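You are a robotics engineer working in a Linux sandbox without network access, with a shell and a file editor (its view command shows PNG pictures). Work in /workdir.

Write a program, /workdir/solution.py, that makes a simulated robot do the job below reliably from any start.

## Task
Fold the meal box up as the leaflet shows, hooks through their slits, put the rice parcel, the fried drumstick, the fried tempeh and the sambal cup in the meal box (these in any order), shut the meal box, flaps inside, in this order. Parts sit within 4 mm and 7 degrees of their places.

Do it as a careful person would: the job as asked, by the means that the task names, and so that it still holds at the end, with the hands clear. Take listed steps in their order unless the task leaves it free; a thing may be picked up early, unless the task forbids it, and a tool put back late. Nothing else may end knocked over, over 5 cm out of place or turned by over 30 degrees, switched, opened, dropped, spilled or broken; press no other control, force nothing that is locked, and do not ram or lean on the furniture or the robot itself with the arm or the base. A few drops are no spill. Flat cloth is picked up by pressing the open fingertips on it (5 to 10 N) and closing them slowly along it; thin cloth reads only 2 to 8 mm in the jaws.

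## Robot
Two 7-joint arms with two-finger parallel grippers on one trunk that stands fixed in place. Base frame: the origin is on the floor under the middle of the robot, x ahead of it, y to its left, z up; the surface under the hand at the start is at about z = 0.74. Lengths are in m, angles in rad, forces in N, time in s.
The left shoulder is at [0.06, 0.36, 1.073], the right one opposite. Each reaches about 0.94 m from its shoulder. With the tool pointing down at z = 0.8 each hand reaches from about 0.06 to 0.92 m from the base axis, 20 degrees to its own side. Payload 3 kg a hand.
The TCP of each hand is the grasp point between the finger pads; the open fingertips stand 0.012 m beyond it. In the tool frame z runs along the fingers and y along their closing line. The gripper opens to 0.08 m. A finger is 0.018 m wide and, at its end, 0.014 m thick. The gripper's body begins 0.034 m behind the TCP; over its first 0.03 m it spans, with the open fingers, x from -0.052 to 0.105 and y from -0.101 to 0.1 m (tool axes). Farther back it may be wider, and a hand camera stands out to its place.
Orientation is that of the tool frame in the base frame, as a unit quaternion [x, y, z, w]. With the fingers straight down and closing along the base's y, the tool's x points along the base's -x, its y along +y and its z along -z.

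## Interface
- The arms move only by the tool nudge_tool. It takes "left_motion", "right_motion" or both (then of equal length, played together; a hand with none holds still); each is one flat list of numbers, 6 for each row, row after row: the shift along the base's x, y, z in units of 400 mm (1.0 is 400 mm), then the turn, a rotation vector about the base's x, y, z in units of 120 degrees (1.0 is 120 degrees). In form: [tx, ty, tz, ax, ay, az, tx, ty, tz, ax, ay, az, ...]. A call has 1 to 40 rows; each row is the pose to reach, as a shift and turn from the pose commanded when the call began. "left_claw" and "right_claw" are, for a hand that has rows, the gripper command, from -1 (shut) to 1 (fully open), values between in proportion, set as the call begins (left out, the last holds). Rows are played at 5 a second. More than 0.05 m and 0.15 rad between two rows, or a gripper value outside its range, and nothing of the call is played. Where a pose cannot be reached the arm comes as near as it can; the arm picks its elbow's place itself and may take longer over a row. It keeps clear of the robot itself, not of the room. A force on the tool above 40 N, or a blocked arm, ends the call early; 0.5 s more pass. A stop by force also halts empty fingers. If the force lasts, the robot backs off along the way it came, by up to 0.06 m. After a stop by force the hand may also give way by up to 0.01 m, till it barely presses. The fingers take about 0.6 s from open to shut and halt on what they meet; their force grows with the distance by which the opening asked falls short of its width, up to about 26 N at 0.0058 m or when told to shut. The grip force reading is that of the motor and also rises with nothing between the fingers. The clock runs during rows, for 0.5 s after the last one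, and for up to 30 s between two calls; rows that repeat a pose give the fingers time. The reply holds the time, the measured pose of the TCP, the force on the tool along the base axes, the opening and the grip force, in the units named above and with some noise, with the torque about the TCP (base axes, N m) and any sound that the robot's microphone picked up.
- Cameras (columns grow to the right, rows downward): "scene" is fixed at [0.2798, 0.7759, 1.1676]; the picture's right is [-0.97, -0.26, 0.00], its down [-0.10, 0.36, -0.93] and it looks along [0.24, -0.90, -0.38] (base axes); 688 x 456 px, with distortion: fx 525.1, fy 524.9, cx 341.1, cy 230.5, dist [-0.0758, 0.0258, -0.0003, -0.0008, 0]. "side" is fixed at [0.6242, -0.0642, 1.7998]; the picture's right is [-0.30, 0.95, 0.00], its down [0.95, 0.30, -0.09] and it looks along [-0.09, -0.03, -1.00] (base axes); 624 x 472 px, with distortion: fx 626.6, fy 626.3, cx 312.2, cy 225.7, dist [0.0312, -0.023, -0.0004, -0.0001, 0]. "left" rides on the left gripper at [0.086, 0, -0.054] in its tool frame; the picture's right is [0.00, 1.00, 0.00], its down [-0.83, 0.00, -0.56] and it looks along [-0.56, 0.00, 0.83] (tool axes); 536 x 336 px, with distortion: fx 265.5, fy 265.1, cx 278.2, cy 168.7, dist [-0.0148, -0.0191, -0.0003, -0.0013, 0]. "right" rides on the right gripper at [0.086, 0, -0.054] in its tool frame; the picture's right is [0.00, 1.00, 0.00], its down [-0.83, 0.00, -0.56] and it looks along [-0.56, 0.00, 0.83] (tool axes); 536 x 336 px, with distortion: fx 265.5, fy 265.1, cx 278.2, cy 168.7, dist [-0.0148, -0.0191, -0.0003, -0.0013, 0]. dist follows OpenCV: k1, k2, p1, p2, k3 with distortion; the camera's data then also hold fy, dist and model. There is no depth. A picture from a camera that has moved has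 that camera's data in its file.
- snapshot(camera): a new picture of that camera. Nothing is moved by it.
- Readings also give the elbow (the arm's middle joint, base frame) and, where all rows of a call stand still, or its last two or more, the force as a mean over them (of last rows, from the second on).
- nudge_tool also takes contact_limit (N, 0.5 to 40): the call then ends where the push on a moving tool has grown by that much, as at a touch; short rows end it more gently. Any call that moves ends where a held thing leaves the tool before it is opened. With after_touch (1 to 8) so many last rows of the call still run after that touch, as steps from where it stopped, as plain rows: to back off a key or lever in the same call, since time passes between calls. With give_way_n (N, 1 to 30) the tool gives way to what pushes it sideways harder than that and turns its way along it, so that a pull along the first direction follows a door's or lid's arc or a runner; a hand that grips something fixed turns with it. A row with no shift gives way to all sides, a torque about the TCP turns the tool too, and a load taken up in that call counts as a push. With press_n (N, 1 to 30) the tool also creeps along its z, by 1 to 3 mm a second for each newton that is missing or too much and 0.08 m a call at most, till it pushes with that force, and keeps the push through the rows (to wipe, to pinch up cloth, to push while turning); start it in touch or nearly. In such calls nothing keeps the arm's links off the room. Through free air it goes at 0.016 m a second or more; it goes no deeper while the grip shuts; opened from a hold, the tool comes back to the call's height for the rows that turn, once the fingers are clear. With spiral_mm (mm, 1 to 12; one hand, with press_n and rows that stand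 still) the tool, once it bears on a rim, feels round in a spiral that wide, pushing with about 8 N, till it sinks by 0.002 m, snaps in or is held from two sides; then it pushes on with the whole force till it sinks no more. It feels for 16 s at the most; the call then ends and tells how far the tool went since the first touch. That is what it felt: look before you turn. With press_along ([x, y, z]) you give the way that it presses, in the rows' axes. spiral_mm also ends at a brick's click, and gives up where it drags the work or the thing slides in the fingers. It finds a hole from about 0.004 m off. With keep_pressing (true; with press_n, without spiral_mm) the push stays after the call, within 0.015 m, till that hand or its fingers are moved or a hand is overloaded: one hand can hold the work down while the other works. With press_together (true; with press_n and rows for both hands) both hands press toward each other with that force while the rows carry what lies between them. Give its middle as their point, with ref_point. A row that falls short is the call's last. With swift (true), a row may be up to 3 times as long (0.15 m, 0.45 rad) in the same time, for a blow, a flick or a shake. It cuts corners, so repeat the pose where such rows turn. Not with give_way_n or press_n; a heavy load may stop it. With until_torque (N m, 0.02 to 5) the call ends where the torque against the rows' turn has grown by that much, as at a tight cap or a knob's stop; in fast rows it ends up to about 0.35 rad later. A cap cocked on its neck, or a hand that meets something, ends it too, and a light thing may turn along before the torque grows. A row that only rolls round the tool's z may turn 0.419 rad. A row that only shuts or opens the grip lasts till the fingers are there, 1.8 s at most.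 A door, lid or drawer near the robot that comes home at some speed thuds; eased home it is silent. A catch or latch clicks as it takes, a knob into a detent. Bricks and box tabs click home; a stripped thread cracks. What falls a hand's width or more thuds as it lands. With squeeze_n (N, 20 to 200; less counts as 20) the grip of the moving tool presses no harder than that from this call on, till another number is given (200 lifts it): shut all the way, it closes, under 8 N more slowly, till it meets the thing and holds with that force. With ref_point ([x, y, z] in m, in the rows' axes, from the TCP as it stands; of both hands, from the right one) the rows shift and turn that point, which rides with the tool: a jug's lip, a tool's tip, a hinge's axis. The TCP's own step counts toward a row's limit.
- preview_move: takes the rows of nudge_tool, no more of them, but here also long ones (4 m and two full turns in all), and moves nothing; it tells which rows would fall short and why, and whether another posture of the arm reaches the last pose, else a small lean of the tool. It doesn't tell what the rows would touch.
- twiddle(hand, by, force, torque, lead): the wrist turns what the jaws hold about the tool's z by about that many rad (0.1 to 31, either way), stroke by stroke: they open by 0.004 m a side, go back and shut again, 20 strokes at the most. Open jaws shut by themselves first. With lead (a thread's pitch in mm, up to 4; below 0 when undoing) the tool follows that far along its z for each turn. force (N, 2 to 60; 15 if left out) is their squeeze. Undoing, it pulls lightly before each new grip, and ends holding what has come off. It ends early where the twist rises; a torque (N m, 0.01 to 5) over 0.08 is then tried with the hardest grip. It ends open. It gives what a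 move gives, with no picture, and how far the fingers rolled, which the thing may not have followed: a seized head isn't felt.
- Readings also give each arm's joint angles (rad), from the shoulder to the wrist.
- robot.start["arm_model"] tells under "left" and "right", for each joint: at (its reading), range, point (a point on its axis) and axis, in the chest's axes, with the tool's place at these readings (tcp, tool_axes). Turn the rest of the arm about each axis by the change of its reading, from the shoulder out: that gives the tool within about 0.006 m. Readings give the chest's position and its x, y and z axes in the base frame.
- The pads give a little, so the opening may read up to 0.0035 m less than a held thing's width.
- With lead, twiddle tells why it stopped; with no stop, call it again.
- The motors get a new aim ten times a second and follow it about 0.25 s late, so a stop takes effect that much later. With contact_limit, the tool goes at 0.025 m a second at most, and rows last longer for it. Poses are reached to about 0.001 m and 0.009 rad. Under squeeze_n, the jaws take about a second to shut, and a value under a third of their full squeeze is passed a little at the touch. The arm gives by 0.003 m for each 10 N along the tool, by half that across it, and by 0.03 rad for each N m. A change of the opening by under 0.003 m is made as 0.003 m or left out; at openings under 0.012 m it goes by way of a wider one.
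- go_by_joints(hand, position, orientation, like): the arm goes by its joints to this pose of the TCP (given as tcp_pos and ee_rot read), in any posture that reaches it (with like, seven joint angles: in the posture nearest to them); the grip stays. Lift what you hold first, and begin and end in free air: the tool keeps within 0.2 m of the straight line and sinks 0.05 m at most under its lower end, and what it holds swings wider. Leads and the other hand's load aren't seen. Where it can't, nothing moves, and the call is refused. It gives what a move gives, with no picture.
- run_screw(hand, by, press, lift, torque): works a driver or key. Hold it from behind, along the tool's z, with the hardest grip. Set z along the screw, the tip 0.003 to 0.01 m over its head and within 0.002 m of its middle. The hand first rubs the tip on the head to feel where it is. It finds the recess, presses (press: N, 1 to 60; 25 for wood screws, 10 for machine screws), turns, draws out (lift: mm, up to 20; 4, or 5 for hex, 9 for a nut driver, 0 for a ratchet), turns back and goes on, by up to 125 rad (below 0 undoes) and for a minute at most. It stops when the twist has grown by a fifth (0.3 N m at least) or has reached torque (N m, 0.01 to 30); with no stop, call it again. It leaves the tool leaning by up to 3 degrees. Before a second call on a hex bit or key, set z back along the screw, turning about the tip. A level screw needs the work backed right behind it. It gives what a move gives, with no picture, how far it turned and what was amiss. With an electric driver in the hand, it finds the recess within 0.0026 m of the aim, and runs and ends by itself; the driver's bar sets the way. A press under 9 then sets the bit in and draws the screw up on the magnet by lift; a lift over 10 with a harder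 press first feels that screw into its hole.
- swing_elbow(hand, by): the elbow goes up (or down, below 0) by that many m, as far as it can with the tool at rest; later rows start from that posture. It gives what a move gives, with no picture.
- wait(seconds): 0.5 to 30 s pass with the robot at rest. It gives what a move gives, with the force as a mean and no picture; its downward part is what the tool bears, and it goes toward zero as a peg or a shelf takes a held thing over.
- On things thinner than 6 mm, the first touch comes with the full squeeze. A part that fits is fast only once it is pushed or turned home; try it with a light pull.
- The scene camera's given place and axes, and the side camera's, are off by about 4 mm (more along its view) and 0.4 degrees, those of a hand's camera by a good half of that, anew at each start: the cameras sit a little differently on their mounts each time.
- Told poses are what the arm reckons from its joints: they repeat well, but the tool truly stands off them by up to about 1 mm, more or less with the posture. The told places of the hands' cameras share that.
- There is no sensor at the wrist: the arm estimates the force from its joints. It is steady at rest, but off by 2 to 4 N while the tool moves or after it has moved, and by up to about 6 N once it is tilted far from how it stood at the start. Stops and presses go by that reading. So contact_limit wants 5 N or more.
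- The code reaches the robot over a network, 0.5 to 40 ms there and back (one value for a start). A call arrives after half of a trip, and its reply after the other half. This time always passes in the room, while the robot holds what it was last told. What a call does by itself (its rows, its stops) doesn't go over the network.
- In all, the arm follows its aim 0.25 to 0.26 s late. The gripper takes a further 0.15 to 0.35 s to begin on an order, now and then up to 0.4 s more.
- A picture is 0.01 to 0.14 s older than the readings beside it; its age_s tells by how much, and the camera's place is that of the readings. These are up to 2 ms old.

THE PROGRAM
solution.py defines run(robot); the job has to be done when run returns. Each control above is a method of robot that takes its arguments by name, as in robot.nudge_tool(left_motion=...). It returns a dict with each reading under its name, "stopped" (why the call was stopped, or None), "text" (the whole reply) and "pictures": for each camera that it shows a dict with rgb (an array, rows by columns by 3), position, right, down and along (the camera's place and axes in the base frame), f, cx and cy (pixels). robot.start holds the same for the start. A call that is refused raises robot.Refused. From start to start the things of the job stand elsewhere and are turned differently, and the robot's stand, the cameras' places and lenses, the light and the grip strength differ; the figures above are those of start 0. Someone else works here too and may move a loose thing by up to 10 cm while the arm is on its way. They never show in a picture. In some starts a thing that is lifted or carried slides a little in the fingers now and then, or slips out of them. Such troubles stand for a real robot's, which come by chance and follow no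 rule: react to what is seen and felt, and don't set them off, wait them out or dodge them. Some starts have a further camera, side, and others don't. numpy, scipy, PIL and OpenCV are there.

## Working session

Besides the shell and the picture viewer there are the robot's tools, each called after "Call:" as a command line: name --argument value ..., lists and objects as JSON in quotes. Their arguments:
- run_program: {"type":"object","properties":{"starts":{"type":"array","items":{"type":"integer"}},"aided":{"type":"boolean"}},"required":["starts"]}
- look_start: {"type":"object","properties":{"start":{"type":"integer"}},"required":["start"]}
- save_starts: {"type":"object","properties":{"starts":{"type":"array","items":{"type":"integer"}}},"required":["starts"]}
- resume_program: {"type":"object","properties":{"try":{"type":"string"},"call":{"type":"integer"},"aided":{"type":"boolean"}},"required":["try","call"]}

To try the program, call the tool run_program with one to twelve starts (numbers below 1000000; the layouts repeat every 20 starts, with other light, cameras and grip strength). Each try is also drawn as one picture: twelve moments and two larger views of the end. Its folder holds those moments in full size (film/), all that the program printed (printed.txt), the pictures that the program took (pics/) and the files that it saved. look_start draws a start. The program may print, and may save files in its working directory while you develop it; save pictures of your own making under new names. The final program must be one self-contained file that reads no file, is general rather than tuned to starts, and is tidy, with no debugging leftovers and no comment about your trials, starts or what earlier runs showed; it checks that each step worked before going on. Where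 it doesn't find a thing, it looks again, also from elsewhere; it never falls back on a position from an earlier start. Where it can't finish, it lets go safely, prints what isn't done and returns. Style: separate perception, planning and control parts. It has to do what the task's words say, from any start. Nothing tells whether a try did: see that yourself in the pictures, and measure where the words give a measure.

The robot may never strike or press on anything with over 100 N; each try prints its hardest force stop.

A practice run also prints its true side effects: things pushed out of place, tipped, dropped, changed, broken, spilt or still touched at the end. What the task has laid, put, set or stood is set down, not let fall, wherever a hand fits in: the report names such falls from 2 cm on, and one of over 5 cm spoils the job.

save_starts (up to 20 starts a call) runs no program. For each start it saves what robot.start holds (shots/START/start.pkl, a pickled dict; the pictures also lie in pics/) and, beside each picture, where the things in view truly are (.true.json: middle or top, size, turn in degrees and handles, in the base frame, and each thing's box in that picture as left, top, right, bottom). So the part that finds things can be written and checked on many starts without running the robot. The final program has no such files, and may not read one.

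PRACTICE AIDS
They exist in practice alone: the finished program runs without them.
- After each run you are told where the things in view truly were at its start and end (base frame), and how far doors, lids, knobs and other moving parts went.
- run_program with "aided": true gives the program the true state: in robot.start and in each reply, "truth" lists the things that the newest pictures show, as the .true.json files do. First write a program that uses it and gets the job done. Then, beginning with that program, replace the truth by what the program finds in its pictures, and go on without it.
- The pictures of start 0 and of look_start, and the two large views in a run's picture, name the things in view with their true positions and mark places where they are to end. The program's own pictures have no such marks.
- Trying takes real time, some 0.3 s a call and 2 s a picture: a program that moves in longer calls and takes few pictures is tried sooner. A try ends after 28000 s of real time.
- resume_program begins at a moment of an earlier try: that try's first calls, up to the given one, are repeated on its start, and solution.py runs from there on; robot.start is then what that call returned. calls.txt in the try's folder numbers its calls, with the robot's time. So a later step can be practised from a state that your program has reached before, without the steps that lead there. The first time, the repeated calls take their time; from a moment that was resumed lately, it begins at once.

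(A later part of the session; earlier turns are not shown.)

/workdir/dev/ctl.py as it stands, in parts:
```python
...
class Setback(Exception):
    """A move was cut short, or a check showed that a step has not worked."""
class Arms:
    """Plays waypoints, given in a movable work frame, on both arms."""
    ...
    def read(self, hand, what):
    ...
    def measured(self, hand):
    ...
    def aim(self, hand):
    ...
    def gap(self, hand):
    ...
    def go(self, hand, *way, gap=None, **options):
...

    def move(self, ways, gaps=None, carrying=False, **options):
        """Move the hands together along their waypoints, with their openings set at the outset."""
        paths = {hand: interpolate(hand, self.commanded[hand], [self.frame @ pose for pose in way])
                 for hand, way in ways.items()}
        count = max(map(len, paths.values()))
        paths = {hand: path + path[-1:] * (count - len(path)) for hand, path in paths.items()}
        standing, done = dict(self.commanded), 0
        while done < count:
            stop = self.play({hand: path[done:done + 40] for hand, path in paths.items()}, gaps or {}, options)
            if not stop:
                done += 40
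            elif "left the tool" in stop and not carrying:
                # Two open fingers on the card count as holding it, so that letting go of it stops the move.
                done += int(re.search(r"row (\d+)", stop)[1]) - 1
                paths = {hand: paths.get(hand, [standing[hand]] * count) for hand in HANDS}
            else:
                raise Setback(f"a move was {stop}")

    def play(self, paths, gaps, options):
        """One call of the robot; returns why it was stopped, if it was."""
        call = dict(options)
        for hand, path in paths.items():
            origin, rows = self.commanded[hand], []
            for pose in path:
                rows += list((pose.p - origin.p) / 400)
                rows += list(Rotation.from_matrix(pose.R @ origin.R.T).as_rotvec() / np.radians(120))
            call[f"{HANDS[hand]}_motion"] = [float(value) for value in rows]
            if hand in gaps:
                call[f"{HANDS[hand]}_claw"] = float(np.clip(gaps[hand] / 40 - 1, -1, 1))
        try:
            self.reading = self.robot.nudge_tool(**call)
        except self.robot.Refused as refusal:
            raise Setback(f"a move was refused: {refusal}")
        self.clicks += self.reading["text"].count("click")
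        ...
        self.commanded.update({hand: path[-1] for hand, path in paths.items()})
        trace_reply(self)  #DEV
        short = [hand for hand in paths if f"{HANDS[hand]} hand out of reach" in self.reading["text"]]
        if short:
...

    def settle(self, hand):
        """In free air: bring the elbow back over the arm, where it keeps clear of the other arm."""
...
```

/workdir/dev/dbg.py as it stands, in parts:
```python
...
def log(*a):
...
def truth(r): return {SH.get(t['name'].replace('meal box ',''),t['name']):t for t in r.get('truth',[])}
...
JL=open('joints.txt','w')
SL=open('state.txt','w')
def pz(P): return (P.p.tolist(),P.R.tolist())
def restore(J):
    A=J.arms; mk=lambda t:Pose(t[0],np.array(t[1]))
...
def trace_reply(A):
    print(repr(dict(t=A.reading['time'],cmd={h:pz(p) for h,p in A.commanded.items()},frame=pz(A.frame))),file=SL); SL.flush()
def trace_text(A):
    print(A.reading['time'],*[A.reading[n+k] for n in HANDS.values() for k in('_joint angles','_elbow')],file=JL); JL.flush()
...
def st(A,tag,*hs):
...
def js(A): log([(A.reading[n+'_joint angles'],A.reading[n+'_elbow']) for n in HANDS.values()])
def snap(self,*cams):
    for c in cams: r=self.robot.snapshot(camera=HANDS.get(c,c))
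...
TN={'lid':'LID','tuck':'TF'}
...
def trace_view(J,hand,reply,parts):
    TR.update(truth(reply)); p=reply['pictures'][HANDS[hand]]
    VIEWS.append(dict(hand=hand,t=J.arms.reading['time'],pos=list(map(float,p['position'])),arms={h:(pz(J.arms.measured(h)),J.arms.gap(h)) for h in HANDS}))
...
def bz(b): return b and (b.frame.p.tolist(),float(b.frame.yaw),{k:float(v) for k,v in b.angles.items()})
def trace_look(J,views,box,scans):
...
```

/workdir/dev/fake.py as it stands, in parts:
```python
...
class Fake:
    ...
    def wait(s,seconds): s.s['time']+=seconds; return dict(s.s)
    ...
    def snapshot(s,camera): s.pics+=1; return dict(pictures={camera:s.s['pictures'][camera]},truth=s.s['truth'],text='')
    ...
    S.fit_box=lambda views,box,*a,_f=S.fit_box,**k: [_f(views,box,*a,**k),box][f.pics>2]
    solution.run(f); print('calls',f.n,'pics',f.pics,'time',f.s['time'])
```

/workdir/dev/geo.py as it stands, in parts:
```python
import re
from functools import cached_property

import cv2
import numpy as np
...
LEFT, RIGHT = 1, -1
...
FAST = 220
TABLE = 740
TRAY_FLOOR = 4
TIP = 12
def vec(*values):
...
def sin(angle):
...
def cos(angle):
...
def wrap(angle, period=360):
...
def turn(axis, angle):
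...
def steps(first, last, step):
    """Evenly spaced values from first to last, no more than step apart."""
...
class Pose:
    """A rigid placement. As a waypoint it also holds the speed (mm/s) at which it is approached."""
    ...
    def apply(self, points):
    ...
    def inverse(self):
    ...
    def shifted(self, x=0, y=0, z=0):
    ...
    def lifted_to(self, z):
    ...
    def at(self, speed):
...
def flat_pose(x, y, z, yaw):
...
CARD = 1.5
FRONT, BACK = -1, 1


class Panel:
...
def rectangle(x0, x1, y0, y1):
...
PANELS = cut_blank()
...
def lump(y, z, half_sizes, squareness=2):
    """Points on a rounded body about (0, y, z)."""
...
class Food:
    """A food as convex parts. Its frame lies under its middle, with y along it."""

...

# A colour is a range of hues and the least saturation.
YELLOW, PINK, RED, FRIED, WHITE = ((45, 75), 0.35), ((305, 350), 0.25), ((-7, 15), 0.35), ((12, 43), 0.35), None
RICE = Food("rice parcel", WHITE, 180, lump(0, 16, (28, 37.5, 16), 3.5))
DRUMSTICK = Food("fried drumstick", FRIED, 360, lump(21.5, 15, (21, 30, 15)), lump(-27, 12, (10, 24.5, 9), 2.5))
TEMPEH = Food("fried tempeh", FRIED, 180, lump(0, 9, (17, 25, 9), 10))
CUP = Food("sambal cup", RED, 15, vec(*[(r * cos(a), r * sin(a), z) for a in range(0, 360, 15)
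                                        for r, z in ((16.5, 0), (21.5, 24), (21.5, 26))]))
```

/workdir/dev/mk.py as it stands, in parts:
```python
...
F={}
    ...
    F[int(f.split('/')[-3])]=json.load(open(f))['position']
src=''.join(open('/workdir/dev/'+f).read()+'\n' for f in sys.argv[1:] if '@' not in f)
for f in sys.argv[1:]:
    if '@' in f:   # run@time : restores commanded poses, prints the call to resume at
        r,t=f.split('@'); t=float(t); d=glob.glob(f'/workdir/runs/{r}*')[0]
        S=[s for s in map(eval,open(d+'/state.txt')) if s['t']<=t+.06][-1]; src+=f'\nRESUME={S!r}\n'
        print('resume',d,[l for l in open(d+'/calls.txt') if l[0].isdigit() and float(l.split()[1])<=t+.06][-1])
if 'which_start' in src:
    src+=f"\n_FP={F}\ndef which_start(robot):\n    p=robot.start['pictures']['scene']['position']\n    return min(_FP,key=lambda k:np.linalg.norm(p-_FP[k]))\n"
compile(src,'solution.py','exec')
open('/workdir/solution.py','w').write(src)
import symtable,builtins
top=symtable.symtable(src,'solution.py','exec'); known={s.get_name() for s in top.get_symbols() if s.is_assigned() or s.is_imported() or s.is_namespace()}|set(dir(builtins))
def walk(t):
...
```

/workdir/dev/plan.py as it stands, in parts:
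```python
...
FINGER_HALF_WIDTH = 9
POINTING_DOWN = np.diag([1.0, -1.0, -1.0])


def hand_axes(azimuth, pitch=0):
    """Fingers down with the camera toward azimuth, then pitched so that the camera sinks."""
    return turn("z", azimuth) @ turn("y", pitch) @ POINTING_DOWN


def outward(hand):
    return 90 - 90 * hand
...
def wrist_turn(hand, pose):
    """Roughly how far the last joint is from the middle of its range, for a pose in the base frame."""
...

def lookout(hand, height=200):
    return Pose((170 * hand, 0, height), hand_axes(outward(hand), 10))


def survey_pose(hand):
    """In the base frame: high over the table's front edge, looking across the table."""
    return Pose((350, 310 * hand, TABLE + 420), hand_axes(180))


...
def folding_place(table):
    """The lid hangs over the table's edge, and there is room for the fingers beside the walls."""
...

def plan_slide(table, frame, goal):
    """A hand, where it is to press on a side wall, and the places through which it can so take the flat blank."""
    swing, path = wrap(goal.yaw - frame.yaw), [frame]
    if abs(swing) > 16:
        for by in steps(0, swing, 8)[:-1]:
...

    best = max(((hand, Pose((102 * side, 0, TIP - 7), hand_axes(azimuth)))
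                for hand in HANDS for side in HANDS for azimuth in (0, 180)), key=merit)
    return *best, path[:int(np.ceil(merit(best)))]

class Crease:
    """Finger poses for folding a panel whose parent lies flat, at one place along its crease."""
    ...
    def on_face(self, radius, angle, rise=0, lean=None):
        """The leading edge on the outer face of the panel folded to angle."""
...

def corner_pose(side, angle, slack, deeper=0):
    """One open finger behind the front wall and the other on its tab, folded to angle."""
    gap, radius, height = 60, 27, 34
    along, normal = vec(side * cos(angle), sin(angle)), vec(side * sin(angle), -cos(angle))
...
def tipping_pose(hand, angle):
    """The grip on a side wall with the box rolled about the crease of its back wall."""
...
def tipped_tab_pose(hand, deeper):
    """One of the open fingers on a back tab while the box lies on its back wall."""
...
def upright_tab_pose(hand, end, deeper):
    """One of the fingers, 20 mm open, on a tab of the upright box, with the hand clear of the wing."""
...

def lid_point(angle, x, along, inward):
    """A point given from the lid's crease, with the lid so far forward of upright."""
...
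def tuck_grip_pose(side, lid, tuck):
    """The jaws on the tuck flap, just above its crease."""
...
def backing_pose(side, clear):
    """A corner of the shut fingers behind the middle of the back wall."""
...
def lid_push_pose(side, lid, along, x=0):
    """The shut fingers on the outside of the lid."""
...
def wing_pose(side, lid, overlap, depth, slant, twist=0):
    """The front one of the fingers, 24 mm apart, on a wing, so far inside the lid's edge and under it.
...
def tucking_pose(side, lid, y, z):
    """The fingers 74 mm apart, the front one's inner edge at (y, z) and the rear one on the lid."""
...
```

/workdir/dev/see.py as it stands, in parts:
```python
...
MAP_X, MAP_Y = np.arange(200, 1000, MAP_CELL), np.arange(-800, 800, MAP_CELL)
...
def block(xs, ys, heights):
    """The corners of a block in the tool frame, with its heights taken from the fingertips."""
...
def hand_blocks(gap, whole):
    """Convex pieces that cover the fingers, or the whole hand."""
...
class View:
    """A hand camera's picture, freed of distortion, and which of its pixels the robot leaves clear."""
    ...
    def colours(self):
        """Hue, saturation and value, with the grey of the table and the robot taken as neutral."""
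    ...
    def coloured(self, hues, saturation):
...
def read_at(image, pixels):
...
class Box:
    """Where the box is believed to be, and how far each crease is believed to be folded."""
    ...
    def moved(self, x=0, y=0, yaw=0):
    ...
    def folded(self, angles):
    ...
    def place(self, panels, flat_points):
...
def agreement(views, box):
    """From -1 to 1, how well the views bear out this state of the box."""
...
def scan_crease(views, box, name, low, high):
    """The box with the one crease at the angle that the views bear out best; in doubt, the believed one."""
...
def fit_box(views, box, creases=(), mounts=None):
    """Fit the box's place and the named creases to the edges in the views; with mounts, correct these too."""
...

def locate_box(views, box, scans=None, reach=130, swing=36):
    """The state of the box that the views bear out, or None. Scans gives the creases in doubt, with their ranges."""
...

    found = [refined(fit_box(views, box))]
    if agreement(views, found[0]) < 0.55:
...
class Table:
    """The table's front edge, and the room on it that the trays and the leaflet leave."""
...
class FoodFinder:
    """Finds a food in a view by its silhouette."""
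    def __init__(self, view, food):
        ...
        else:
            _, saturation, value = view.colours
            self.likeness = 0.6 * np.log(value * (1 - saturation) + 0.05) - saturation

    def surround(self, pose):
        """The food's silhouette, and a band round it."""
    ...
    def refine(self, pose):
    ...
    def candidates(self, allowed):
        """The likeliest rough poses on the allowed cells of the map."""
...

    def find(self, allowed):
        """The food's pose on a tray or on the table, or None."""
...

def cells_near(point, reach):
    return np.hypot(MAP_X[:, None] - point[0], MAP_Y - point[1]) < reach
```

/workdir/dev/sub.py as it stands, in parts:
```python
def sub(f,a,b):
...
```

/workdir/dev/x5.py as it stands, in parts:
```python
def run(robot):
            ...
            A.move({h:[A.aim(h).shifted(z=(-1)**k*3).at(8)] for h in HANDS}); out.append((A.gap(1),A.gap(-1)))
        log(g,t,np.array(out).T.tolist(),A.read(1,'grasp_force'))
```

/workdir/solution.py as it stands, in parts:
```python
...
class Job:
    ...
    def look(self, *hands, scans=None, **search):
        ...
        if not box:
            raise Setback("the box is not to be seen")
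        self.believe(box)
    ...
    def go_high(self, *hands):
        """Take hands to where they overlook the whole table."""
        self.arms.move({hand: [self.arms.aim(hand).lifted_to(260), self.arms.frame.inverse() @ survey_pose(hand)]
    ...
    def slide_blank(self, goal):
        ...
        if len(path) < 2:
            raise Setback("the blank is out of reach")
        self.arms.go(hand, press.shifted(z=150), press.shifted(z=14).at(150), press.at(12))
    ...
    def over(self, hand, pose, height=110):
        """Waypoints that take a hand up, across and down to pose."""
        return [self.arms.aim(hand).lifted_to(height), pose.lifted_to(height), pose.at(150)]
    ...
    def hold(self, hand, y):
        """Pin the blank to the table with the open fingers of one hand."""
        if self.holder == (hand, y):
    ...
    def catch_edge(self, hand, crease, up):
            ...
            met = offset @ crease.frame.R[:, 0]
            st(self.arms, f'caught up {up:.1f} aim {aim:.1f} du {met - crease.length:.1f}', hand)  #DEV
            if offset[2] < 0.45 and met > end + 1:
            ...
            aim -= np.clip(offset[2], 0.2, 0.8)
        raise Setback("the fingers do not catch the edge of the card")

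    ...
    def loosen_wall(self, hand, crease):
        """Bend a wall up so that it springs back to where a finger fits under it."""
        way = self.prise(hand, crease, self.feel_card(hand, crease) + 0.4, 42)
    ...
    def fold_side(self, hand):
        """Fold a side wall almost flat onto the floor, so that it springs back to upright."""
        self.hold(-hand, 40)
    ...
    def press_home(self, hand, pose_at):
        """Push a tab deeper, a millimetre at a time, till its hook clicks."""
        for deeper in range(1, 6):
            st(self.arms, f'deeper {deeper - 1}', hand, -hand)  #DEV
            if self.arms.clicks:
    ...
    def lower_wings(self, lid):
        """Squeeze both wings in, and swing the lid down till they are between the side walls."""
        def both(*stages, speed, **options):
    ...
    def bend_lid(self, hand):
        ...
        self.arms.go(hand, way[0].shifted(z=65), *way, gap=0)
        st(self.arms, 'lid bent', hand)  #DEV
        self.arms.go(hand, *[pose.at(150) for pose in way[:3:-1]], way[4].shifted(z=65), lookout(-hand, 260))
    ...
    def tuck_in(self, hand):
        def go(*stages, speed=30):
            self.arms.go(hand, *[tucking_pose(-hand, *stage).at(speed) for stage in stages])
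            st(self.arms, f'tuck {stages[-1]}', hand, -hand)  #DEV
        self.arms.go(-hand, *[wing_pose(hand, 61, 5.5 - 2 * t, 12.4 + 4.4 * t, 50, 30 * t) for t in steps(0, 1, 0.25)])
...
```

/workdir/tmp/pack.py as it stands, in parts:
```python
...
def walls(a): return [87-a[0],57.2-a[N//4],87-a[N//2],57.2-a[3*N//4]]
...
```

View /workdir/tmp/a.png

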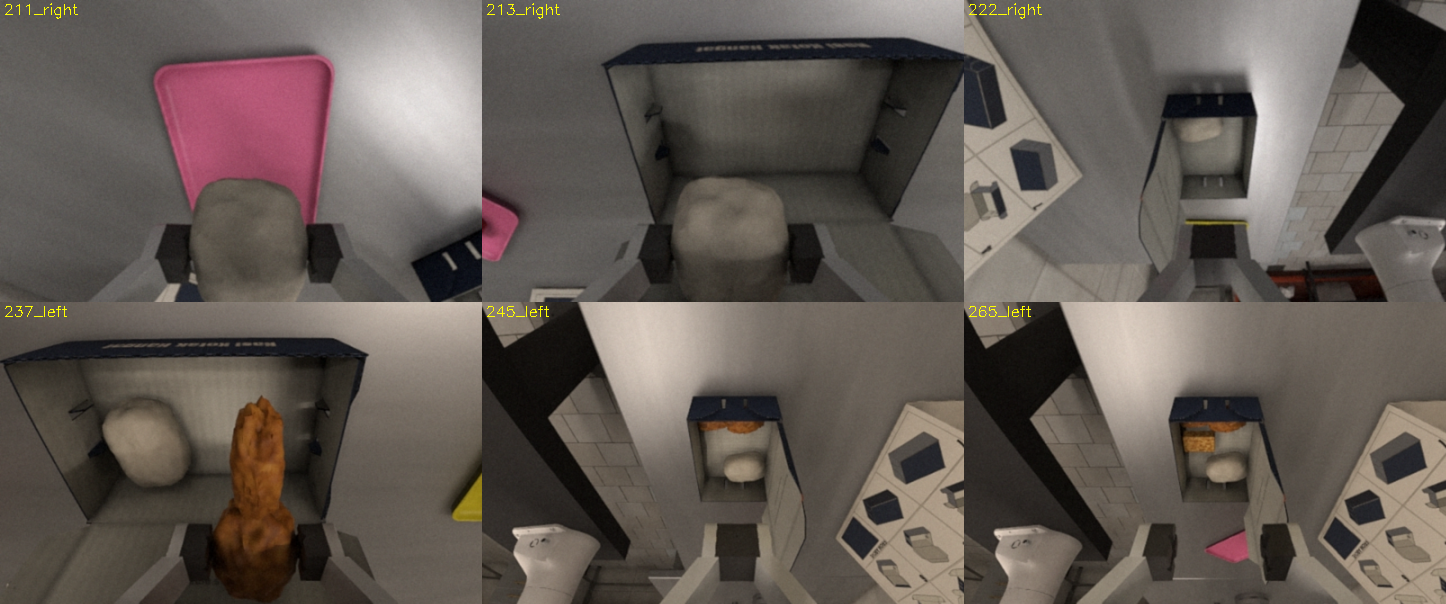

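```bash
cd /workdir && cp -r dev tmp/dev_bak_045 && python3 - <<'EOF'
exec(open('/workdir/dev/sub.py').read())
import re
def between(f,a,b):
    s=open('/workdir/dev/'+f).read(); i=s.index(a); return s[i:s.index(b,i)] if b else s[i:]
# ---- geometry
sub('geo.py',between('geo.py','# A colour is',None),'''# A colour is a range of hues and the least saturation.
YELLOW, PINK, RED, FRIED, WHITE = ((45, 75), 0.35), ((300, 355), 0.23), ((-9, 15), 0.35), ((12, 41), 0.35), None
RICE = Food("rice parcel", WHITE, 180, lump(0, 16, (27.5, 36.5, 14.5), 3.3))
DRUMSTICK = Food("fried drumstick", FRIED, 360, lump(-21, 15, (21, 31, 14.5)), lump(25, 9, (10.5, 26, 9), 2.5))
TEMPEH = Food("fried tempeh", FRIED, 180, lump(0, 9, (17, 25, 9), 10))
CUP = Food("sambal cup", RED, 15, vec(*[(radius * cos(a), radius * sin(a), z) for a in range(0, 360, 15)
                                        for radius, z in ((14, 0), (21.5, 24), (21.5, 26))]))
''')
sub('geo.py','Its frame lies under its middle, with y along it."""','Its frame lies under its middle, with y along it; a turn by period leaves it alike."""')
# ---- perception
sub('see.py','''            _, saturation, value = view.colours
            self.likeness = 0.6 * np.log(value * (1 - saturation) + 0.05) - saturation
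''','''            self.likeness = 0.4 * np.log(view.colours[2] + 0.05) - (view.coloured(*PINK) | view.coloured(*RED))
        self.trays = view.coloured(*YELLOW) | view.coloured(*PINK)
''')
sub('see.py',between('see.py','    def find(self, allowed)','def cells_near'),'''    def on_tray(self, pose):
        return cv2.mean(np.uint8(self.trays), self.surround(pose)[1])[0] > 0.25

    def find(self, allowed):
        """The poses, on a tray or on the table, at which the food may be, each with a rating."""
        poses = [pose if self.on_tray(pose) else self.refine(pose.shifted(z=-TRAY_FLOOR))
                 for pose in map(self.refine, self.candidates(allowed))]
        trace_food(self, poses)  #DEV
        return {pose: self.merit(pose) + 0.2 * self.on_tray(pose) for pose in poses if self.merit(pose) > 0.55}


def best_rated(ratings):
    return max(ratings, key=ratings.get, default=None)


''')
sub('see.py',between('see.py','def locate_box','    found = [refined'),'''def locate_box(views, box, doubts, reach=130, swing=36):
    """The state of the box that the views bear out, or None. Doubts gives ranges for creases that may have moved."""
    def refined(guess):
        for name, (low, high) in doubts.items():
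            guess = scan_crease(views, guess, name, low, high)
        return fit_box(views, guess, list(doubts))

''')
# ---- planning
sub('plan.py','''def lookout(hand, height=200):
    return Pose((170 * hand, 0, height), hand_axes(outward(hand), 10))
''','''def lookout(side, height=260):
    return Pose((170 * side, 0, height), hand_axes(outward(side), 10))


def calibration_poses(hand):
    """Places from which one camera sees the blank from three sides, from near and from far."""
    return [Pose((x * hand, y, z), hand_axes(outward(hand) + swing * hand, pitch)) for x, y, z, swing, pitch in
            ((-20, 75, 200, 110, 0), (-20, -75, 200, -110, 0), (70, -80, 150, 0, 0), (170, 110, 200, 0, 10))]
''')
sub('plan.py','''def survey_pose(hand):
    """In the base frame: high over the table's front edge, looking across the table."""
    return Pose((350, 310 * hand, TABLE + 420), hand_axes(180))
''','''def survey_pose(hand, vantage):
    """In the base frame: high over the table, looking across it."""
    x, y = vantage
    return Pose((x, y * hand, TABLE + 420), hand_axes(180))
''')
sub('plan.py','''POINTING_DOWN = np.diag([1.0, -1.0, -1.0])
''','''POINTING_DOWN = np.diag([1.0, -1.0, -1.0])
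VANTAGES = (350, 310), (370, 190), (480, 400)

# For each food, in the order of packing: how far along it the fingers grip, and about where they set it down.
# The two large ones are then pushed aside, along (first x, last x, y), as the fingers cannot grip next to a wall.
GRIPS = {RICE: -11, DRUMSTICK: -20, TEMPEH: -13, CUP: 0}
SPOTS = {RICE: (29, 4), DRUMSTICK: (-35, -21), TEMPEH: (-14, 4), CUP: (6, -32)}
SHOVES = {RICE: (-18, 8, 12), DRUMSTICK: (3, -24, -6)}
''')
sub('plan.py',between('plan.py','def plan_slide','    if abs(swing) > 16'),'''def packing_place(table, frame):
    """The lid is away from the robot, with room for a hand between it and the leaflet."""
    return flat_pose(table.edge + 100, frame.p[1], TABLE, -90)


def holding_pose(hand, y):
    """The open fingers pressed on the floor of the blank."""
    return Pose((55 * hand, y, TIP - 7), hand_axes(outward(hand), 4))


def plan_slide(table, box, goal):
    """A hand, where it is to press on the blank, and the places through which it can so take it toward goal."""
    frame = box.frame
    swing, path = wrap(goal.yaw - frame.yaw), [frame]
''')
sub('plan.py',between('plan.py','    best = max(((hand, Pose((102','    return *best'),'''    # Pressed on a side wall the blank follows a turn well; pressed on its floor, it does little more than shift.
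    choices = [(hand, Pose((102 * side, 0, TIP - 7), hand_axes(azimuth)))
               for hand in HANDS for side in HANDS for azimuth in (0, 180) if box.angles["side", side] < 8]
    best = max(choices or [(hand, holding_pose(hand, 56)) for hand in HANDS], key=merit)
''')
sub('plan.py','''

def corner_pose(''','''
    def sweep(self, last):
        """The way of a finger that gets under a loosened panel and raises it to the last angle."""
        arc = [self.edge(self.length * cos(a) + 1, max(self.length * sin(a) - 11, 3)) for a in steps(14, last, 11)]
        return [pose.at(100) for pose in [self.edge(self.length + 5, 3)] + arc]


def corner_pose(''')
sub('plan.py','''def lid_point(''','''def food_grip(food):
    """The hand in the food's frame, with the fingertips high enough to clear a tray's rim."""
    return Pose((0, GRIPS[food], 11 + TIP), hand_axes(-90))


def plan_grip(hand, food, pose):
    """Of the ways to grip a food that lies at pose, the easiest on the wrist; skewed where none is in its range."""
    grips = [pose @ flat_pose(0, 0, 0, yaw) @ food_grip(food) for yaw in range(0, 360, food.period)]
    grip = min(grips, key=lambda each: abs(wrist_turn(hand, each) - 30 * hand))
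    wrist = wrist_turn(hand, grip)
    return Pose(grip.p, turn("z", np.clip(wrist, -155, 155) - wrist) @ grip.R)


def footprint(food, pose):
    return [cv2.convexHull(np.float32(pose.apply(part)[:, :2]))[:, 0] for part in food.parts]


def plan_spot(food, held, packed):
    """The hand's pose for setting down a food, held at this pose in the tool frame, clear of the packed ones."""
    free = np.zeros((200, 200), np.uint8)
    free[43:158, 13:188] = 1
    hooks = [rectangle(79 * side, 88 * side, 13 * end, 19 * end) for side in HANDS for end in (FRONT, BACK)]
    for outline in hooks + [part for other, pose in packed.items() for part in footprint(other, pose)]:
        cv2.fillConvexPoly(free, np.round(vec(*outline) + 100).astype(np.int32), 0)
    room = ndimage.distance_transform_edt(free) - ndimage.distance_transform_edt(1 - free)
    jaw = food.width / 2 + 2.5
    low = np.vstack([held.apply(np.insert(part, 2, 0, axis=1)) for part in footprint(food, Pose())]
                    + [block((-9, 0, 9), (-jaw - 15, -jaw, jaw, jaw + 15), (0,))])
    knuckles = block((-10.5, 10.5), (-jaw - 26, jaw + 26), (0,))
    body = block((-20,), (-100, 100), (0,)) + block((-52.5,), (-16, 16), (0,))

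    def merit(pose):
        gaps = read_at(room, pose.apply(low)[:, :2] + 100)
        jam = max(np.max(np.abs(pose.apply(knuckles)[:, :2]) - (86, 56)), pose.apply(body)[:, 1].max() - 57, 0)
        astray = np.linalg.norm(pose.p[:2] - SPOTS[food]) + abs(wrap((pose @ held).yaw)) / 3
        return min(gaps.min(), 5) - 10 * jam - 0.1 * astray

    return max((Pose((*vec(*SPOTS[food]) + (x, y), 14 + TIP), hand_axes(swing - 90))
                for x in steps(-12, 12, 1.5) for y in steps(-9, 9, 1.5) for swing in steps(-25, 25, 5)), key=merit)


def lid_point(''')
# ---- arms
sub('ctl.py','''            elif "left the tool" in stop and not carrying:
''','''            elif "left the tool" not in stop and "contact_limit" in options:
                return
            elif "left the tool" in stop and not carrying:
''')
EOF
cat > dev/job.py <<'EOF'

class Bench:
    """The arms and the hands' cameras, and what they have shown of the table and the box."""

    def __init__(self, robot):
        self.robot, self.arms = robot, Arms(robot)
        self.mounts = {hand: Pose() for hand in HANDS}
        self.table = None
        self.box = Box(flat_pose(600, 0, TABLE, 0), dict.fromkeys(PANELS, 0))
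        self.doubts = {}
        self.holder = None

    def side_of(self, hand):
        return hand if self.box.frame.yaw > 0 else -hand

    def is_at(self, place, distance, angle):
        offset = place.inverse() @ self.box.frame
        return np.linalg.norm(offset.p) < distance and abs(offset.yaw) < angle

    def believe(self, box):
        self.box, self.arms.frame = box, box.frame

    def expect(self, angles):
        self.believe(self.box.folded(angles))

    def view(self, hand):
        name = HANDS[hand]
        reply = self.robot.snapshot(camera=name)
        parts = [self.arms.measured(each).apply(part)
                 for each in HANDS for part in hand_blocks(self.arms.gap(each), whole=each != hand)]
        trace_view(self, hand, reply, parts)  #DEV
        return View(hand, reply["pictures"][name], self.mounts, parts)

    def look(self, *hands, within=np.inf, **search):
        """See where the box is, and settle the doubts about its creases."""
        views, before = [self.view(hand) for hand in hands], self.box.frame
        box = locate_box(views, self.box, self.doubts, **search)
        trace_look(self, views, box, self.doubts)  #DEV
        if not box:
            raise Setback("the box is not to be seen")
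        self.believe(box)
        self.doubts = {}
        if not self.is_at(before, within, within):
            raise Setback("the box has moved")
        return views

    def over(self, hand, pose, height=110):
        """Waypoints that take a hand up, across and down to pose."""
        return [self.arms.aim(hand).lifted_to(height), pose.lifted_to(height), pose.at(150)]

    def send_off(self, goals, height, gaps=None):
        if self.holder and self.holder[0] in goals:
            self.holder = None
        self.arms.move({hand: [self.arms.aim(hand).lifted_to(height), goal] for hand, goal in goals.items()}, gaps)
        for hand in goals:
            self.arms.settle(hand)

    def withdraw(self, *hands):
        """Take hands to where they see the box from their own sides."""
        height = 200 if self.box.angles["wall", BACK] < 20 else 260
        self.send_off({hand: lookout(self.side_of(hand), height) for hand in hands}, height - 90)

    def inspect(self, *hands):
        self.withdraw(*hands)
        self.look(*hands)

    def go_high(self, *hands, vantage=VANTAGES[0]):
        """Take hands to where they overlook the whole table."""
        self.send_off({hand: self.arms.frame.inverse() @ survey_pose(hand, vantage) for hand in hands}, 260)

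    def survey(self):
        """Search the whole table for the box, from one vantage after another."""
        for vantage in VANTAGES:
            with suppress(Setback):
                self.go_high(*HANDS, vantage=vantage)
                self.arms.move({hand: [] for hand in HANDS}, dict.fromkeys(HANDS, 80))
                return self.look(*HANDS, reach=320, swing=180)
        raise Setback("the box is nowhere to be seen")

    def let_go(self):
        """Loosen any grip, and draw each hand out along its fingers and up."""
        self.holder = None
        for hand in HANDS:
            with suppress(Setback):
                self.arms.go(hand, gap=max(20, self.arms.gap(hand) + 6))
                out = self.arms.pose(hand) @ Pose((0, 0, -50), speed=80)
                self.arms.go(hand, out, out.lifted_to(230))


class Task:
    """One thing to be achieved: what it is, what to do for it, and how to tell that it is done."""

    def __init__(self, aim, act, is_done, tries=4):
        self.aim, self.act, self.is_done, self.tries = aim, act, is_done, tries

    def achieve(self, bench):
        shaken = False
        for attempt in range(self.tries + 1):
            try:
                if shaken:
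                    doubts = bench.doubts
                    bench.survey()
                    if doubts:
                        bench.doubts = doubts
                        bench.inspect(*HANDS)
                    shaken = False
                if self.is_done():
                    return True
                if attempt < self.tries:
                    trace_task(self, bench, attempt)  #DEV
                    self.act()
            except Setback as setback:
                print(f"Setback in trying to {self.aim}: {setback}")
                log('SETBACK', setback)  #DEV
                bench.let_go()
                shaken = True
        return False


class Stage:
    """A part of the job."""

    def __init__(self, bench):
        self.bench, self.arms = bench, bench.arms

    def angle(self, name):
        return self.bench.box.angles[name]

    def folding(self, aim, name, least, act, *arguments):
        return Task(aim, partial(act, *arguments), lambda: self.angle(name) > least)


class Folder(Stage):
    """Folds the flat blank up into an open box."""

    def __init__(self, bench):
        super().__init__(bench)
        self.place = None
        self.calibrated = False
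        self.rise = dict.fromkeys(HANDS, 0.5)

    def tasks(self):
        yield Task("find the blank and the table's edge", self.find_blank, lambda: self.place)
        yield Task("slide the blank to the table's edge", self.slide, lambda: self.bench.is_at(self.place, 9, 4), 9)
        yield Task("calibrate the cameras", self.calibrate, lambda: self.calibrated)
        for hand, word in HANDS.items():
            yield self.folding(f"fold up the {word} wall", ("side", hand), 86, self.fold_side, hand)
        for hand, word in reversed(HANDS.items()):
            for end, which in ENDS.items():
                yield self.folding(f"fold the {which} {word} hook", ("hook", hand, end), 65, self.fold_hook, hand, end)
            yield self.folding(f"crease the {word} wing", ("wing", hand), 20, self.crease_wing, hand)
            yield self.folding(f"bend the back {word} tab", ("tab", hand, BACK), 45, self.bend_back_tab, hand)
        for end, which in ENDS.items():
            for hand, word in HANDS.items():
                yield self.folding(f"hook in the {which} {word} corner", ("tab", hand, end), 80, self.lock, hand, end)
        yield Task("turn the box round", partial(turn_box, self.bench), partial(is_turned, self.bench))

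    def find_blank(self):
        table = Table(self.bench.survey())
        if table.edge:
            self.bench.table, self.place = table, folding_place(table)
            log('goal', table.edge, self.place.p)  #DEV

    def slide(self):
        """Press on the blank with the open fingers and take it along, slowly, lest it chatter."""
        hand, press, path = plan_slide(self.bench.table, self.bench.box, self.place)
        if len(path) < 2:
            raise Setback("the blank is out of reach")
        self.arms.go(hand, press.shifted(z=150), gap=80)
        self.bench.look(hand, within=15)
        self.arms.go(hand, press.shifted(z=14).at(150), press.at(12))
        self.arms.go(hand, *[(self.arms.frame.inverse() @ place @ press).at(11) for place in path[1:]])
        self.bench.believe(Box(path[-1], self.bench.box.angles))
        self.bench.go_high(hand)
        self.bench.look(*HANDS)

    def calibrate(self):
        """Find how the cameras truly sit on the hands, from how the blank appears in them."""
        views = []
        for hand in HANDS:
            for pose in calibration_poses(hand):
                self.arms.go(hand, pose)
                views += self.bench.look(hand, within=15)
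            self.bench.send_off({hand: lookout(hand).shifted(130 * hand)}, 200)
        for _ in range(2):
            self.bench.believe(fit_box(views, self.bench.box, mounts=self.bench.mounts))
        trace_look(self.bench, views, self.bench.box, None)  #DEV
        self.calibrated = agreement(views, self.bench.box) > 0.5

    def hold(self, hand, y):
        """Pin the blank to the table with the open fingers of one hand."""
        if not self.bench.is_at(self.place, 30, 12):
            self.bench.go_high(*HANDS)
            self.slide()
        if self.bench.holder == (hand, y):
            return
        self.bench.withdraw(-hand)
        pose = holding_pose(hand, y)
        way = self.bench.over(hand, pose.shifted(z=13.5), 25 if self.bench.holder else 110)
        self.arms.go(hand, *way, pose.at(12), gap=80)
        self.bench.holder = (hand, y)
        self.bench.look(-hand, within=10)

    def feel_card(self, hand, crease):
        """Touch the card near its edge, to learn how much higher the table is than the arm reckons."""
        out = crease.length - 5
        self.arms.go(hand, *self.bench.over(hand, crease.edge(out, 5), 40), crease.edge(out, 0).at(8), gap=0)
        self.rise[hand] = self.arms.pose(hand).p[2] - crease.edge(out, CARD).p[2]
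        self.arms.go(hand, crease.edge(out, 3.5).at(30), crease.edge(out + 9, 3.5).at(50))

    def catch_edge(self, hand, crease):
        """Press the fingers against a panel's cut edge; returns how far from the crease they met it."""
        start, end = crease.length + 4, crease.length - 4
        up = aim = self.rise[hand] + 0.4
        for _ in range(4):
            self.arms.go(hand, crease.edge(start, up + 2).at(100), crease.edge(start, up).at(5),
                         crease.edge(start - 3, aim).at(8), crease.edge(end, aim).at(8))
            offset = self.arms.pose(hand).p - crease.edge(0, up).p
            met = offset @ crease.frame.R[:, 0]
            st(self.arms, f'caught up {up:.1f} aim {aim:.1f} du {met - crease.length:.1f}', hand)  #DEV
            if offset[2] < 0.45 and met > end + 1:
                return met
            aim -= np.clip(offset[2], 0.2, 0.8)
        raise Setback("the fingers do not catch the edge of the card")

    def prise(self, hand, crease, angle):
        """Lift a flat panel by friction on its cut edge."""
        radius, up = self.catch_edge(hand, crease) - 3.5, self.rise[hand] + 0.4
        self.arms.go(hand, *[crease.edge(radius * cos(a), radius * sin(a) + up).at(25) for a in steps(0, angle, 7)[1:]])
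        st(self.arms, 'prised', hand)  #DEV

    def loosen_wall(self, hand, crease):
        """Bend a wall up so that it springs back to where a finger fits under it."""
        self.feel_card(hand, crease)
        self.prise(hand, crease, 42)
        if np.linalg.norm(self.arms.pose(hand).p - self.arms.aim(hand).p) < 1.8:
            raise Setback("the wall slipped off the fingers")
        self.arms.go(hand, crease.edge(64, 36).at(100))

    def fold_side(self, hand):
        """Fold a side wall almost flat onto the floor, so that it springs back to upright."""
        name = "side", hand
        crease = Crease(name, 0)
        self.hold(-hand, 40)
        self.bench.doubts = {name: (0, 120)}
        if self.angle(name) < 12:
            self.loosen_wall(hand, crease)
        else:
            self.arms.go(hand, crease.edge(64, 36), gap=0)
        onward = [crease.on_face(46, a).at(100) for a in (105, 120, 135, 150, 160, 164, 167, 168)]
        self.arms.go(hand, *crease.sweep(90), *onward)
        st(self.arms, 'top', hand)  #DEV
        self.arms.wait(0.8)
        self.arms.go(hand, *[crease.on_face(46, a).at(100) for a in (150, 130, 110, 90, 75)], crease.edge(14, 75))
        self.bench.expect({name: 91})
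        self.bench.inspect(hand)

    def fold_hook(self, hand, end):
        """Roll a hook right over onto its tab, so that it springs back to square."""
        name = "hook", hand, end
        crease = Crease(name, 76 * end, 18)
        self.hold(-hand, 0)
        self.bench.doubts = {name: (0, 110)}
        if self.angle(name) < 25:
            self.feel_card(hand, crease)
            shift = self.catch_edge(hand, crease) - crease.length
        else:
            self.arms.go(hand, *self.bench.over(hand, crease.edge(16, 4), 40), gap=0)
            shift = 0
        rise = self.rise[hand]
        way = [crease.edge(8 * cos(a) + shift, 8 * sin(a) + rise).at(10) for a in (15, 30, 45, 60)]
        way += [crease.edge(8 * cos(a) + shift, 8 * sin(a) + rise + 1, 18 * (180 - a) / 120).at(12)
                for a in (75, 90, 105, 120, 135, 150, 160, 168, 176)]
        self.arms.go(hand, *way)
        st(self.arms, 'hook', hand)  #DEV
        self.arms.go(hand, crease.edge(-6, 25, 0).at(60))
        self.bench.expect({name: 89})
        self.bench.inspect(hand)

    def crease_wing(self, hand):
        """Start the fold of a wing of the lid, which hangs over the table's edge."""
        name = "wing", hand
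        crease = Crease(name, 185, 15)
        self.hold(-hand, 56)
        self.bench.doubts = {name: (0, 60)}
        self.arms.go(hand, *self.bench.over(hand, crease.edge(34, -8), 90), gap=0)
        self.arms.go(hand, *[crease.edge(19 * cos(a) + 2.3, 19 * sin(a) - 8).at(12) for a in steps(0, 72, 8)])
        st(self.arms, 'top', hand)  #DEV
        self.arms.go(hand, crease.edge(32, 11).at(60))
        self.bench.expect({name: 34})
        self.bench.inspect(hand)

    def bend_back_tab(self, hand):
        name = "tab", hand, BACK
        crease = Crease(name, 88)
        self.hold(-hand, 56)
        self.bench.doubts = {name: (0, 75)}
        self.arms.go(hand, *self.bench.over(hand, crease.edge(45, 5), 40), gap=0)
        if self.angle(name) < 12:
            self.prise(hand, crease, 84)
        else:
            self.arms.go(hand, *crease.sweep(84))
        self.arms.go(hand, *[crease.on_face(30, a).at(60) for a in (100, 112, 120, 125)])
        st(self.arms, 'tab', hand)  #DEV
        self.arms.go(hand, *[crease.on_face(30, a) for a in (110, 90, 70, 55)], crease.edge(42, 42).at(100))
        self.bench.expect({name: 62})
        self.bench.inspect(hand)

    def lock(self, hand, end):
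        """Bring a corner's tab round the side wall till its hook clicks through the slit."""
        first = self.angle(("tab", -hand, end)) < 80
        if end == FRONT:
            self.lock_front_corner(hand, first)
        elif first:
            self.lock_tipped_corner(hand)
        else:
            self.lock_upright_corner(hand, end)

    def press_home(self, hand, end, approach, pose_at):
        """Push a tab deeper, a millimetre at a time, till its hook clicks."""
        self.arms.clicks = 0
        self.arms.go(hand, *approach)
        for deeper in range(1, 6):
            st(self.arms, f'deeper {deeper - 1}', hand, -hand)  #DEV
            if self.arms.clicks:
                break
            self.arms.go(hand, pose_at(deeper).at(20))
        if self.arms.clicks:
            self.bench.expect({("wall", end): 90, ("tab", hand, end): 89})
            self.bench.doubts["tab", hand, end] = 35, 90

    def lock_front_corner(self, hand, first):
        self.hold(-hand, 56)
        self.bench.doubts = {("wall", FRONT): (0, 95), ("tab", hand, FRONT): (0, 90)}
        slack = -0.7 if first else 3
        if first:
            self.arms.go(hand, Pose((120 * hand, -110, 130), hand_axes(90)))
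            if self.angle(("wall", FRONT)) < 12:
                self.loosen_wall(hand, Crease(("wall", FRONT), 40 * hand, 0, 1))
            crease = Crease(("wall", FRONT), 87.3 * hand, -10, 1)
            self.arms.go(hand, crease.edge(62, 36).at(60), *crease.sweep(88), gap=60)
        else:
            self.bench.doubts["tab", -hand, FRONT] = 35, 90
            self.arms.go(hand, *self.bench.over(hand, corner_pose(hand, 0, slack).shifted(y=-12)), gap=60)
        approach = [corner_pose(hand, a, slack).at(40) for a in (0, 15, 30, 45, 60, 70, 78, 84, 90)]
        self.press_home(hand, FRONT, approach, partial(corner_pose, hand, 90, slack))
        self.arms.go(hand, corner_pose(hand, 90, slack).shifted(15 * hand, -15).at(50))
        self.bench.inspect(*HANDS)

    def lock_tipped_corner(self, hand):
        """Roll the box onto its back wall with the other hand, and press the tab home while it lies so."""
        grip = tipping_pose(-hand, 0)
        self.bench.withdraw(*HANDS)
        self.bench.doubts = {("wall", BACK): (0, 95), ("tab", hand, BACK): (35, 90), "lid": (-5, 5)}
        self.arms.go(-hand, grip.lifted_to(130), grip.shifted(z=35), grip.at(50), gap=30)
        self.arms.pinch(-hand)
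        self.arms.go(-hand, *[tipping_pose(-hand, a).at(100) for a in steps(0, 91.5, 6)])
        st(self.arms, 'tipped', -hand)  #DEV
        try:
            self.arms.go(hand, *self.bench.over(hand, tipped_tab_pose(hand, -35)), gap=80)
            self.press_home(hand, BACK, [tipped_tab_pose(hand, 0).at(30)], partial(tipped_tab_pose, hand))
        finally:
            self.arms.go(hand, self.arms.aim(hand).shifted(35 * hand).at(100), lookout(hand))
            self.arms.go(-hand, *[tipping_pose(-hand, a).at(100) for a in steps(90, 0, 6)])
        self.arms.go(-hand, gap=20)
        self.arms.go(-hand, grip.shifted(y=-15, z=30).at(100), grip.shifted(-80 * hand, -15, 60), lookout(-hand))
        self.bench.inspect(*HANDS)

    def lock_upright_corner(self, hand, end):
        """Press a tab home while the other hand holds the box by its front wall."""
        grip = Pose((-45 * hand, -58, 54), hand_axes(outward(-hand), 12))
        way = [lookout(-hand), grip.shifted(-110 * hand, -15, 70), grip.shifted(0, -15, 50), grip.shifted(z=25).at(150)]
        self.bench.withdraw(*HANDS)
        self.arms.go(-hand, *way, grip.at(100), gap=30)
        self.arms.pinch(-hand)
        self.bench.look(hand, within=15)
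        self.bench.doubts = {("tab", side, each): (35, 90) for side in HANDS for each in ENDS}
        self.arms.go(hand, *self.bench.over(hand, upright_tab_pose(hand, end, -35)), gap=20)
        self.press_home(hand, end, [upright_tab_pose(hand, end, 0).at(30)], partial(upright_tab_pose, hand, end))
        self.arms.go(hand, upright_tab_pose(hand, end, -40).at(100), lookout(hand))
        self.arms.go(-hand, gap=20)
        self.arms.go(-hand, *reversed(way))
        self.bench.inspect(*HANDS)


def is_turned(bench):
    return bench.is_at(packing_place(bench.table, bench.box.frame), 35, 10)


def turn_box(bench):
    """Take the box by a side wall and set it with its lid away, so that the forearms need not pass over that."""
    arms, frame = bench.arms, bench.box.frame
    goal = packing_place(bench.table, frame)
    hand = LEFT if frame.p[1] > 0 else RIGHT
    swing = wrap(goal.yaw - frame.yaw - 90 * hand) + 90 * hand
    grip = Pose((87.5 * bench.side_of(hand), -18, 59), hand_axes(-90))
    bench.go_high(-hand)
    arms.go(hand, grip.shifted(80 * bench.side_of(hand), -15, 100), grip.shifted(z=30), grip.at(80), gap=20)
    arms.pinch(hand)
    shift = frame.inverse().apply(goal.p)
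    way = [flat_pose(*shift[:2] * t, 2, swing * t) @ grip for t in steps(0, 1, 8 / max(abs(swing), 40))]
    arms.go(hand, *way, way[-1].shifted(z=-2))
    bench.believe(Box(goal, bench.box.angles))
    arms.go(hand, gap=20)
    arms.go(hand, grip.shifted(z=30).at(100), grip.shifted(0, -20, 60), Pose((-200 * hand, -40, 160), grip.R))
    bench.inspect(*HANDS)


class Packer(Stage):
    """Puts the foods in the open box."""

    def __init__(self, bench):
        super().__init__(bench)
        self.packed = {}

    def tasks(self):
        for food in SPOTS:
            yield Task(f"put the {food.name} in the box", partial(self.pack, food), partial(self.packed.get, food), 5)

    def pack(self, food):
        if not is_turned(self.bench):
            turn_box(self.bench)
        hand, grip = self.approach(food)
        asked = self.grasp(hand, food, grip)
        try:
            self.put_in(hand, food, asked)
        except Setback as setback:
            print(f"Setback in carrying the {food.name}: {setback}")
            log('SETBACK', setback)  #DEV
            if self.holds(hand, asked) and food not in self.packed:
                self.put_back(hand, food, grip)
        self.take_stock(hand, food)

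    def search(self, food):
        """Look over the table for a food, from one vantage after another."""
        around_box = (MAP_X[:, None] > self.bench.table.edge) & ~cells_near(self.bench.box.frame.p, 100)
        for vantage in VANTAGES:
            self.bench.go_high(*HANDS, vantage=vantage)
            ratings = {}
            for view in self.bench.look(*HANDS):
                ratings |= FoodFinder(view, food).find(around_box & cells_near((60, 360 * view.hand), 800))
            if ratings:
                return best_rated(ratings)
        raise Setback(f"the {food.name} is nowhere to be seen")

    def approach(self, food):
        """Come down over a food, looking again on the way; returns the hand and its grip in the base frame."""
        pose = self.search(food)
        hand = LEFT if pose.p[1] > self.bench.box.frame.p[1] else RIGHT
        grip, height, travel = plan_grip(hand, food, pose), 150, 230
        for _ in range(6):
            hover = self.arms.frame.inverse() @ grip.shifted(z=height)
            self.arms.go(hand, *self.bench.over(hand, hover, travel), gap=80)
            self.arms.settle(hand)
            pose = best_rated(FoodFinder(self.bench.view(hand), food).find(cells_near(pose.p, 140)))
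            if not pose:
                break
            before, grip = grip, plan_grip(hand, food, pose)
            still = np.linalg.norm(grip.p - before.p) < height / 10
            if still and height < 100:
                return hand, grip
            height, travel = (60, 0) if still else (150, 150)
        raise Setback(f"the {food.name} is not where it was seen")

    def holds(self, hand, asked):
        return self.arms.gap(hand) > asked + 0.6

    def grasp(self, hand, food, grip):
        """Close gently on a food; returns the opening that was asked for, which the food keeps the fingers from."""
        grip = self.arms.frame.inverse() @ grip
        self.arms.go(hand, grip.shifted(z=50), grip.shifted(z=26).at(100), gap=food.width + 22)
        self.arms.go(hand, grip.at(25), contact_limit=7)
        if self.arms.pose(hand).p[2] > grip.p[2] + 3:
            raise Setback("the fingers have come down on something")
        for asked in food.width - vec(4.5, 7.5, 10.5):
            self.arms.go(hand, gap=asked)
            log('grasp', asked, self.arms.gap(hand), self.arms.read(hand, 'grasp_force'))  #DEV
            if self.holds(hand, asked + 0.6):
                return asked
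        raise Setback(f"the fingers have missed the {food.name}")

    def put_in(self, hand, food, asked):
        held = food_grip(food).inverse()
        ahead = plan_spot(food, held, self.packed).shifted(y=-18, z=66)
        beside = ahead.shifted(230 * self.bench.side_of(hand) - ahead.p[0])
        self.arms.go(hand, self.arms.aim(hand).shifted(z=40).at(100), beside, ahead, carrying=True)
        finder, tool = FoodFinder(*self.bench.look(hand), food), self.arms.measured(hand)
        seen = finder.refine(tool @ held)
        trace_held(self, finder, hand, tool @ held, seen)  #DEV
        spot = plan_spot(food, held, self.packed)
        log('spot', spot.p, round(spot.yaw + 90))  #DEV
        self.arms.go(hand, spot.shifted(y=-18, z=66), spot.shifted(z=66).at(80), carrying=True)
        self.arms.go(hand, spot.at(25), contact_limit=7, carrying=True)
        st(self.arms, f'down {self.arms.pose(hand).p[2] - spot.p[2]:.1f} gap {self.arms.gap(hand):.1f}', hand)  #DEV
        if not self.holds(hand, asked):
            raise Setback("it has slipped out")
        if self.arms.pose(hand).p[2] > spot.p[2] + 14:
            raise Setback("something is in its way")
        self.arms.go(hand, gap=food.width + 5)
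        self.packed[food] = spot @ held
        self.arms.go(hand, spot.shifted(z=60).at(80))
        if food in SHOVES:
            self.shove(hand, food)

    def put_back(self, hand, food, grip):
        grip, above = self.arms.frame.inverse() @ grip, self.arms.aim(hand).lifted_to(92)
        ahead = above.shifted(y=-15)
        beside = ahead.shifted(230 * self.bench.side_of(hand) - ahead.p[0])
        self.arms.go(hand, above.at(80), ahead, beside, grip.shifted(z=40), grip.shifted(z=15).at(80))
        self.arms.go(hand, grip.at(25), contact_limit=7)
        self.arms.go(hand, gap=food.width + 15)

    def shove(self, hand, food):
        """Push a food toward the side wall with the shut fingers."""
        first, last, y = SHOVES[food]
        start, end = (Pose((x, y, 17 + TIP), hand_axes(-90, 8 * (y > 0))) for x in (first, last))
        self.arms.go(hand, start.shifted(z=57), gap=0)
        self.arms.go(hand, start.shifted(z=20).at(80))
        self.arms.go(hand, start.at(25), end.at(20), contact_limit=7)
        st(self.arms, 'shoved', hand)  #DEV
        reached, sense = self.arms.aim(hand), np.sign(last - first)
        self.packed[food] = self.packed[food].shifted(sense * max(abs(reached.p[0] - first) - 4, 0))
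        self.arms.go(hand, reached.shifted(-3 * sense), reached.shifted(-3 * sense, 0, 57).at(80))

    def take_stock(self, hand, newest):
        """Look into the box from above, to see what lies where."""
        pose = Pose((0, 10, 185), hand_axes(-90, -12))
        self.arms.go(hand, self.arms.aim(hand).shifted(y=-10).lifted_to(190), pose.shifted(y=-25, z=5), pose, gap=80)
        view, = self.bench.look(hand)
        frame = self.bench.box.frame
        cells = frame.inverse().apply(np.stack(np.broadcast_arrays(MAP_X[:, None], MAP_Y, TABLE), axis=-1))
        inside = (np.abs(cells[..., 0]) < 76) & (np.abs(cells[..., 1]) < 46)
        for food in {**self.packed, newest: None}:
            if food in self.packed:
                allowed = inside & cells_near(frame.apply(self.packed[food].p), 20)
            else:
                allowed = inside & ~np.any([cells_near(frame.apply(each.p), 35) for each in self.packed.values()], axis=0)
            seen = best_rated(FoodFinder(view, food).find(allowed))
            if seen:
                self.packed[food] = frame.inverse() @ seen
        trace_stock(self)  #DEV


class Closer(Stage):
    """Shuts the lid with its three flaps inside."""

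    def tasks(self):
        yield self.folding("crease the tuck flap", "tuck", 22, self.crease_tuck_flap)
        yield self.folding("bend the lid forward", "lid", 25, self.bend_lid)
        yield Task("shut the lid with its flaps inside", self.shut, self.is_shut, 1)

    def lid(self):
        """How far the lid leans forward of upright."""
        return self.angle(("wall", BACK)) + self.angle("lid") - 90

    def is_shut(self):
        return self.lid() > 85 and all(self.angle(name) > 70 for name in ("tuck", ("wing", LEFT), ("wing", RIGHT)))

    def crease_tuck_flap(self):
        """Pinch the flap and roll it forward, with the farther hand, whose wrist has more room for that."""
        if not is_turned(self.bench):
            turn_box(self.bench)
        self.bench.doubts = {"lid": (-10, 20)}
        self.bench.inspect(*HANDS)
        hand = RIGHT if self.bench.box.frame.p[1] > 20 else LEFT
        way = [tuck_grip_pose(-hand, self.lid(), a) for a in steps(self.angle("tuck"), 90, 8)]
        self.bench.doubts = {"lid": (-10, 30), "tuck": (0, 60)}
        self.arms.go(hand, way[0].shifted(z=50), way[0].at(100), gap=30)
        self.arms.pinch(hand)
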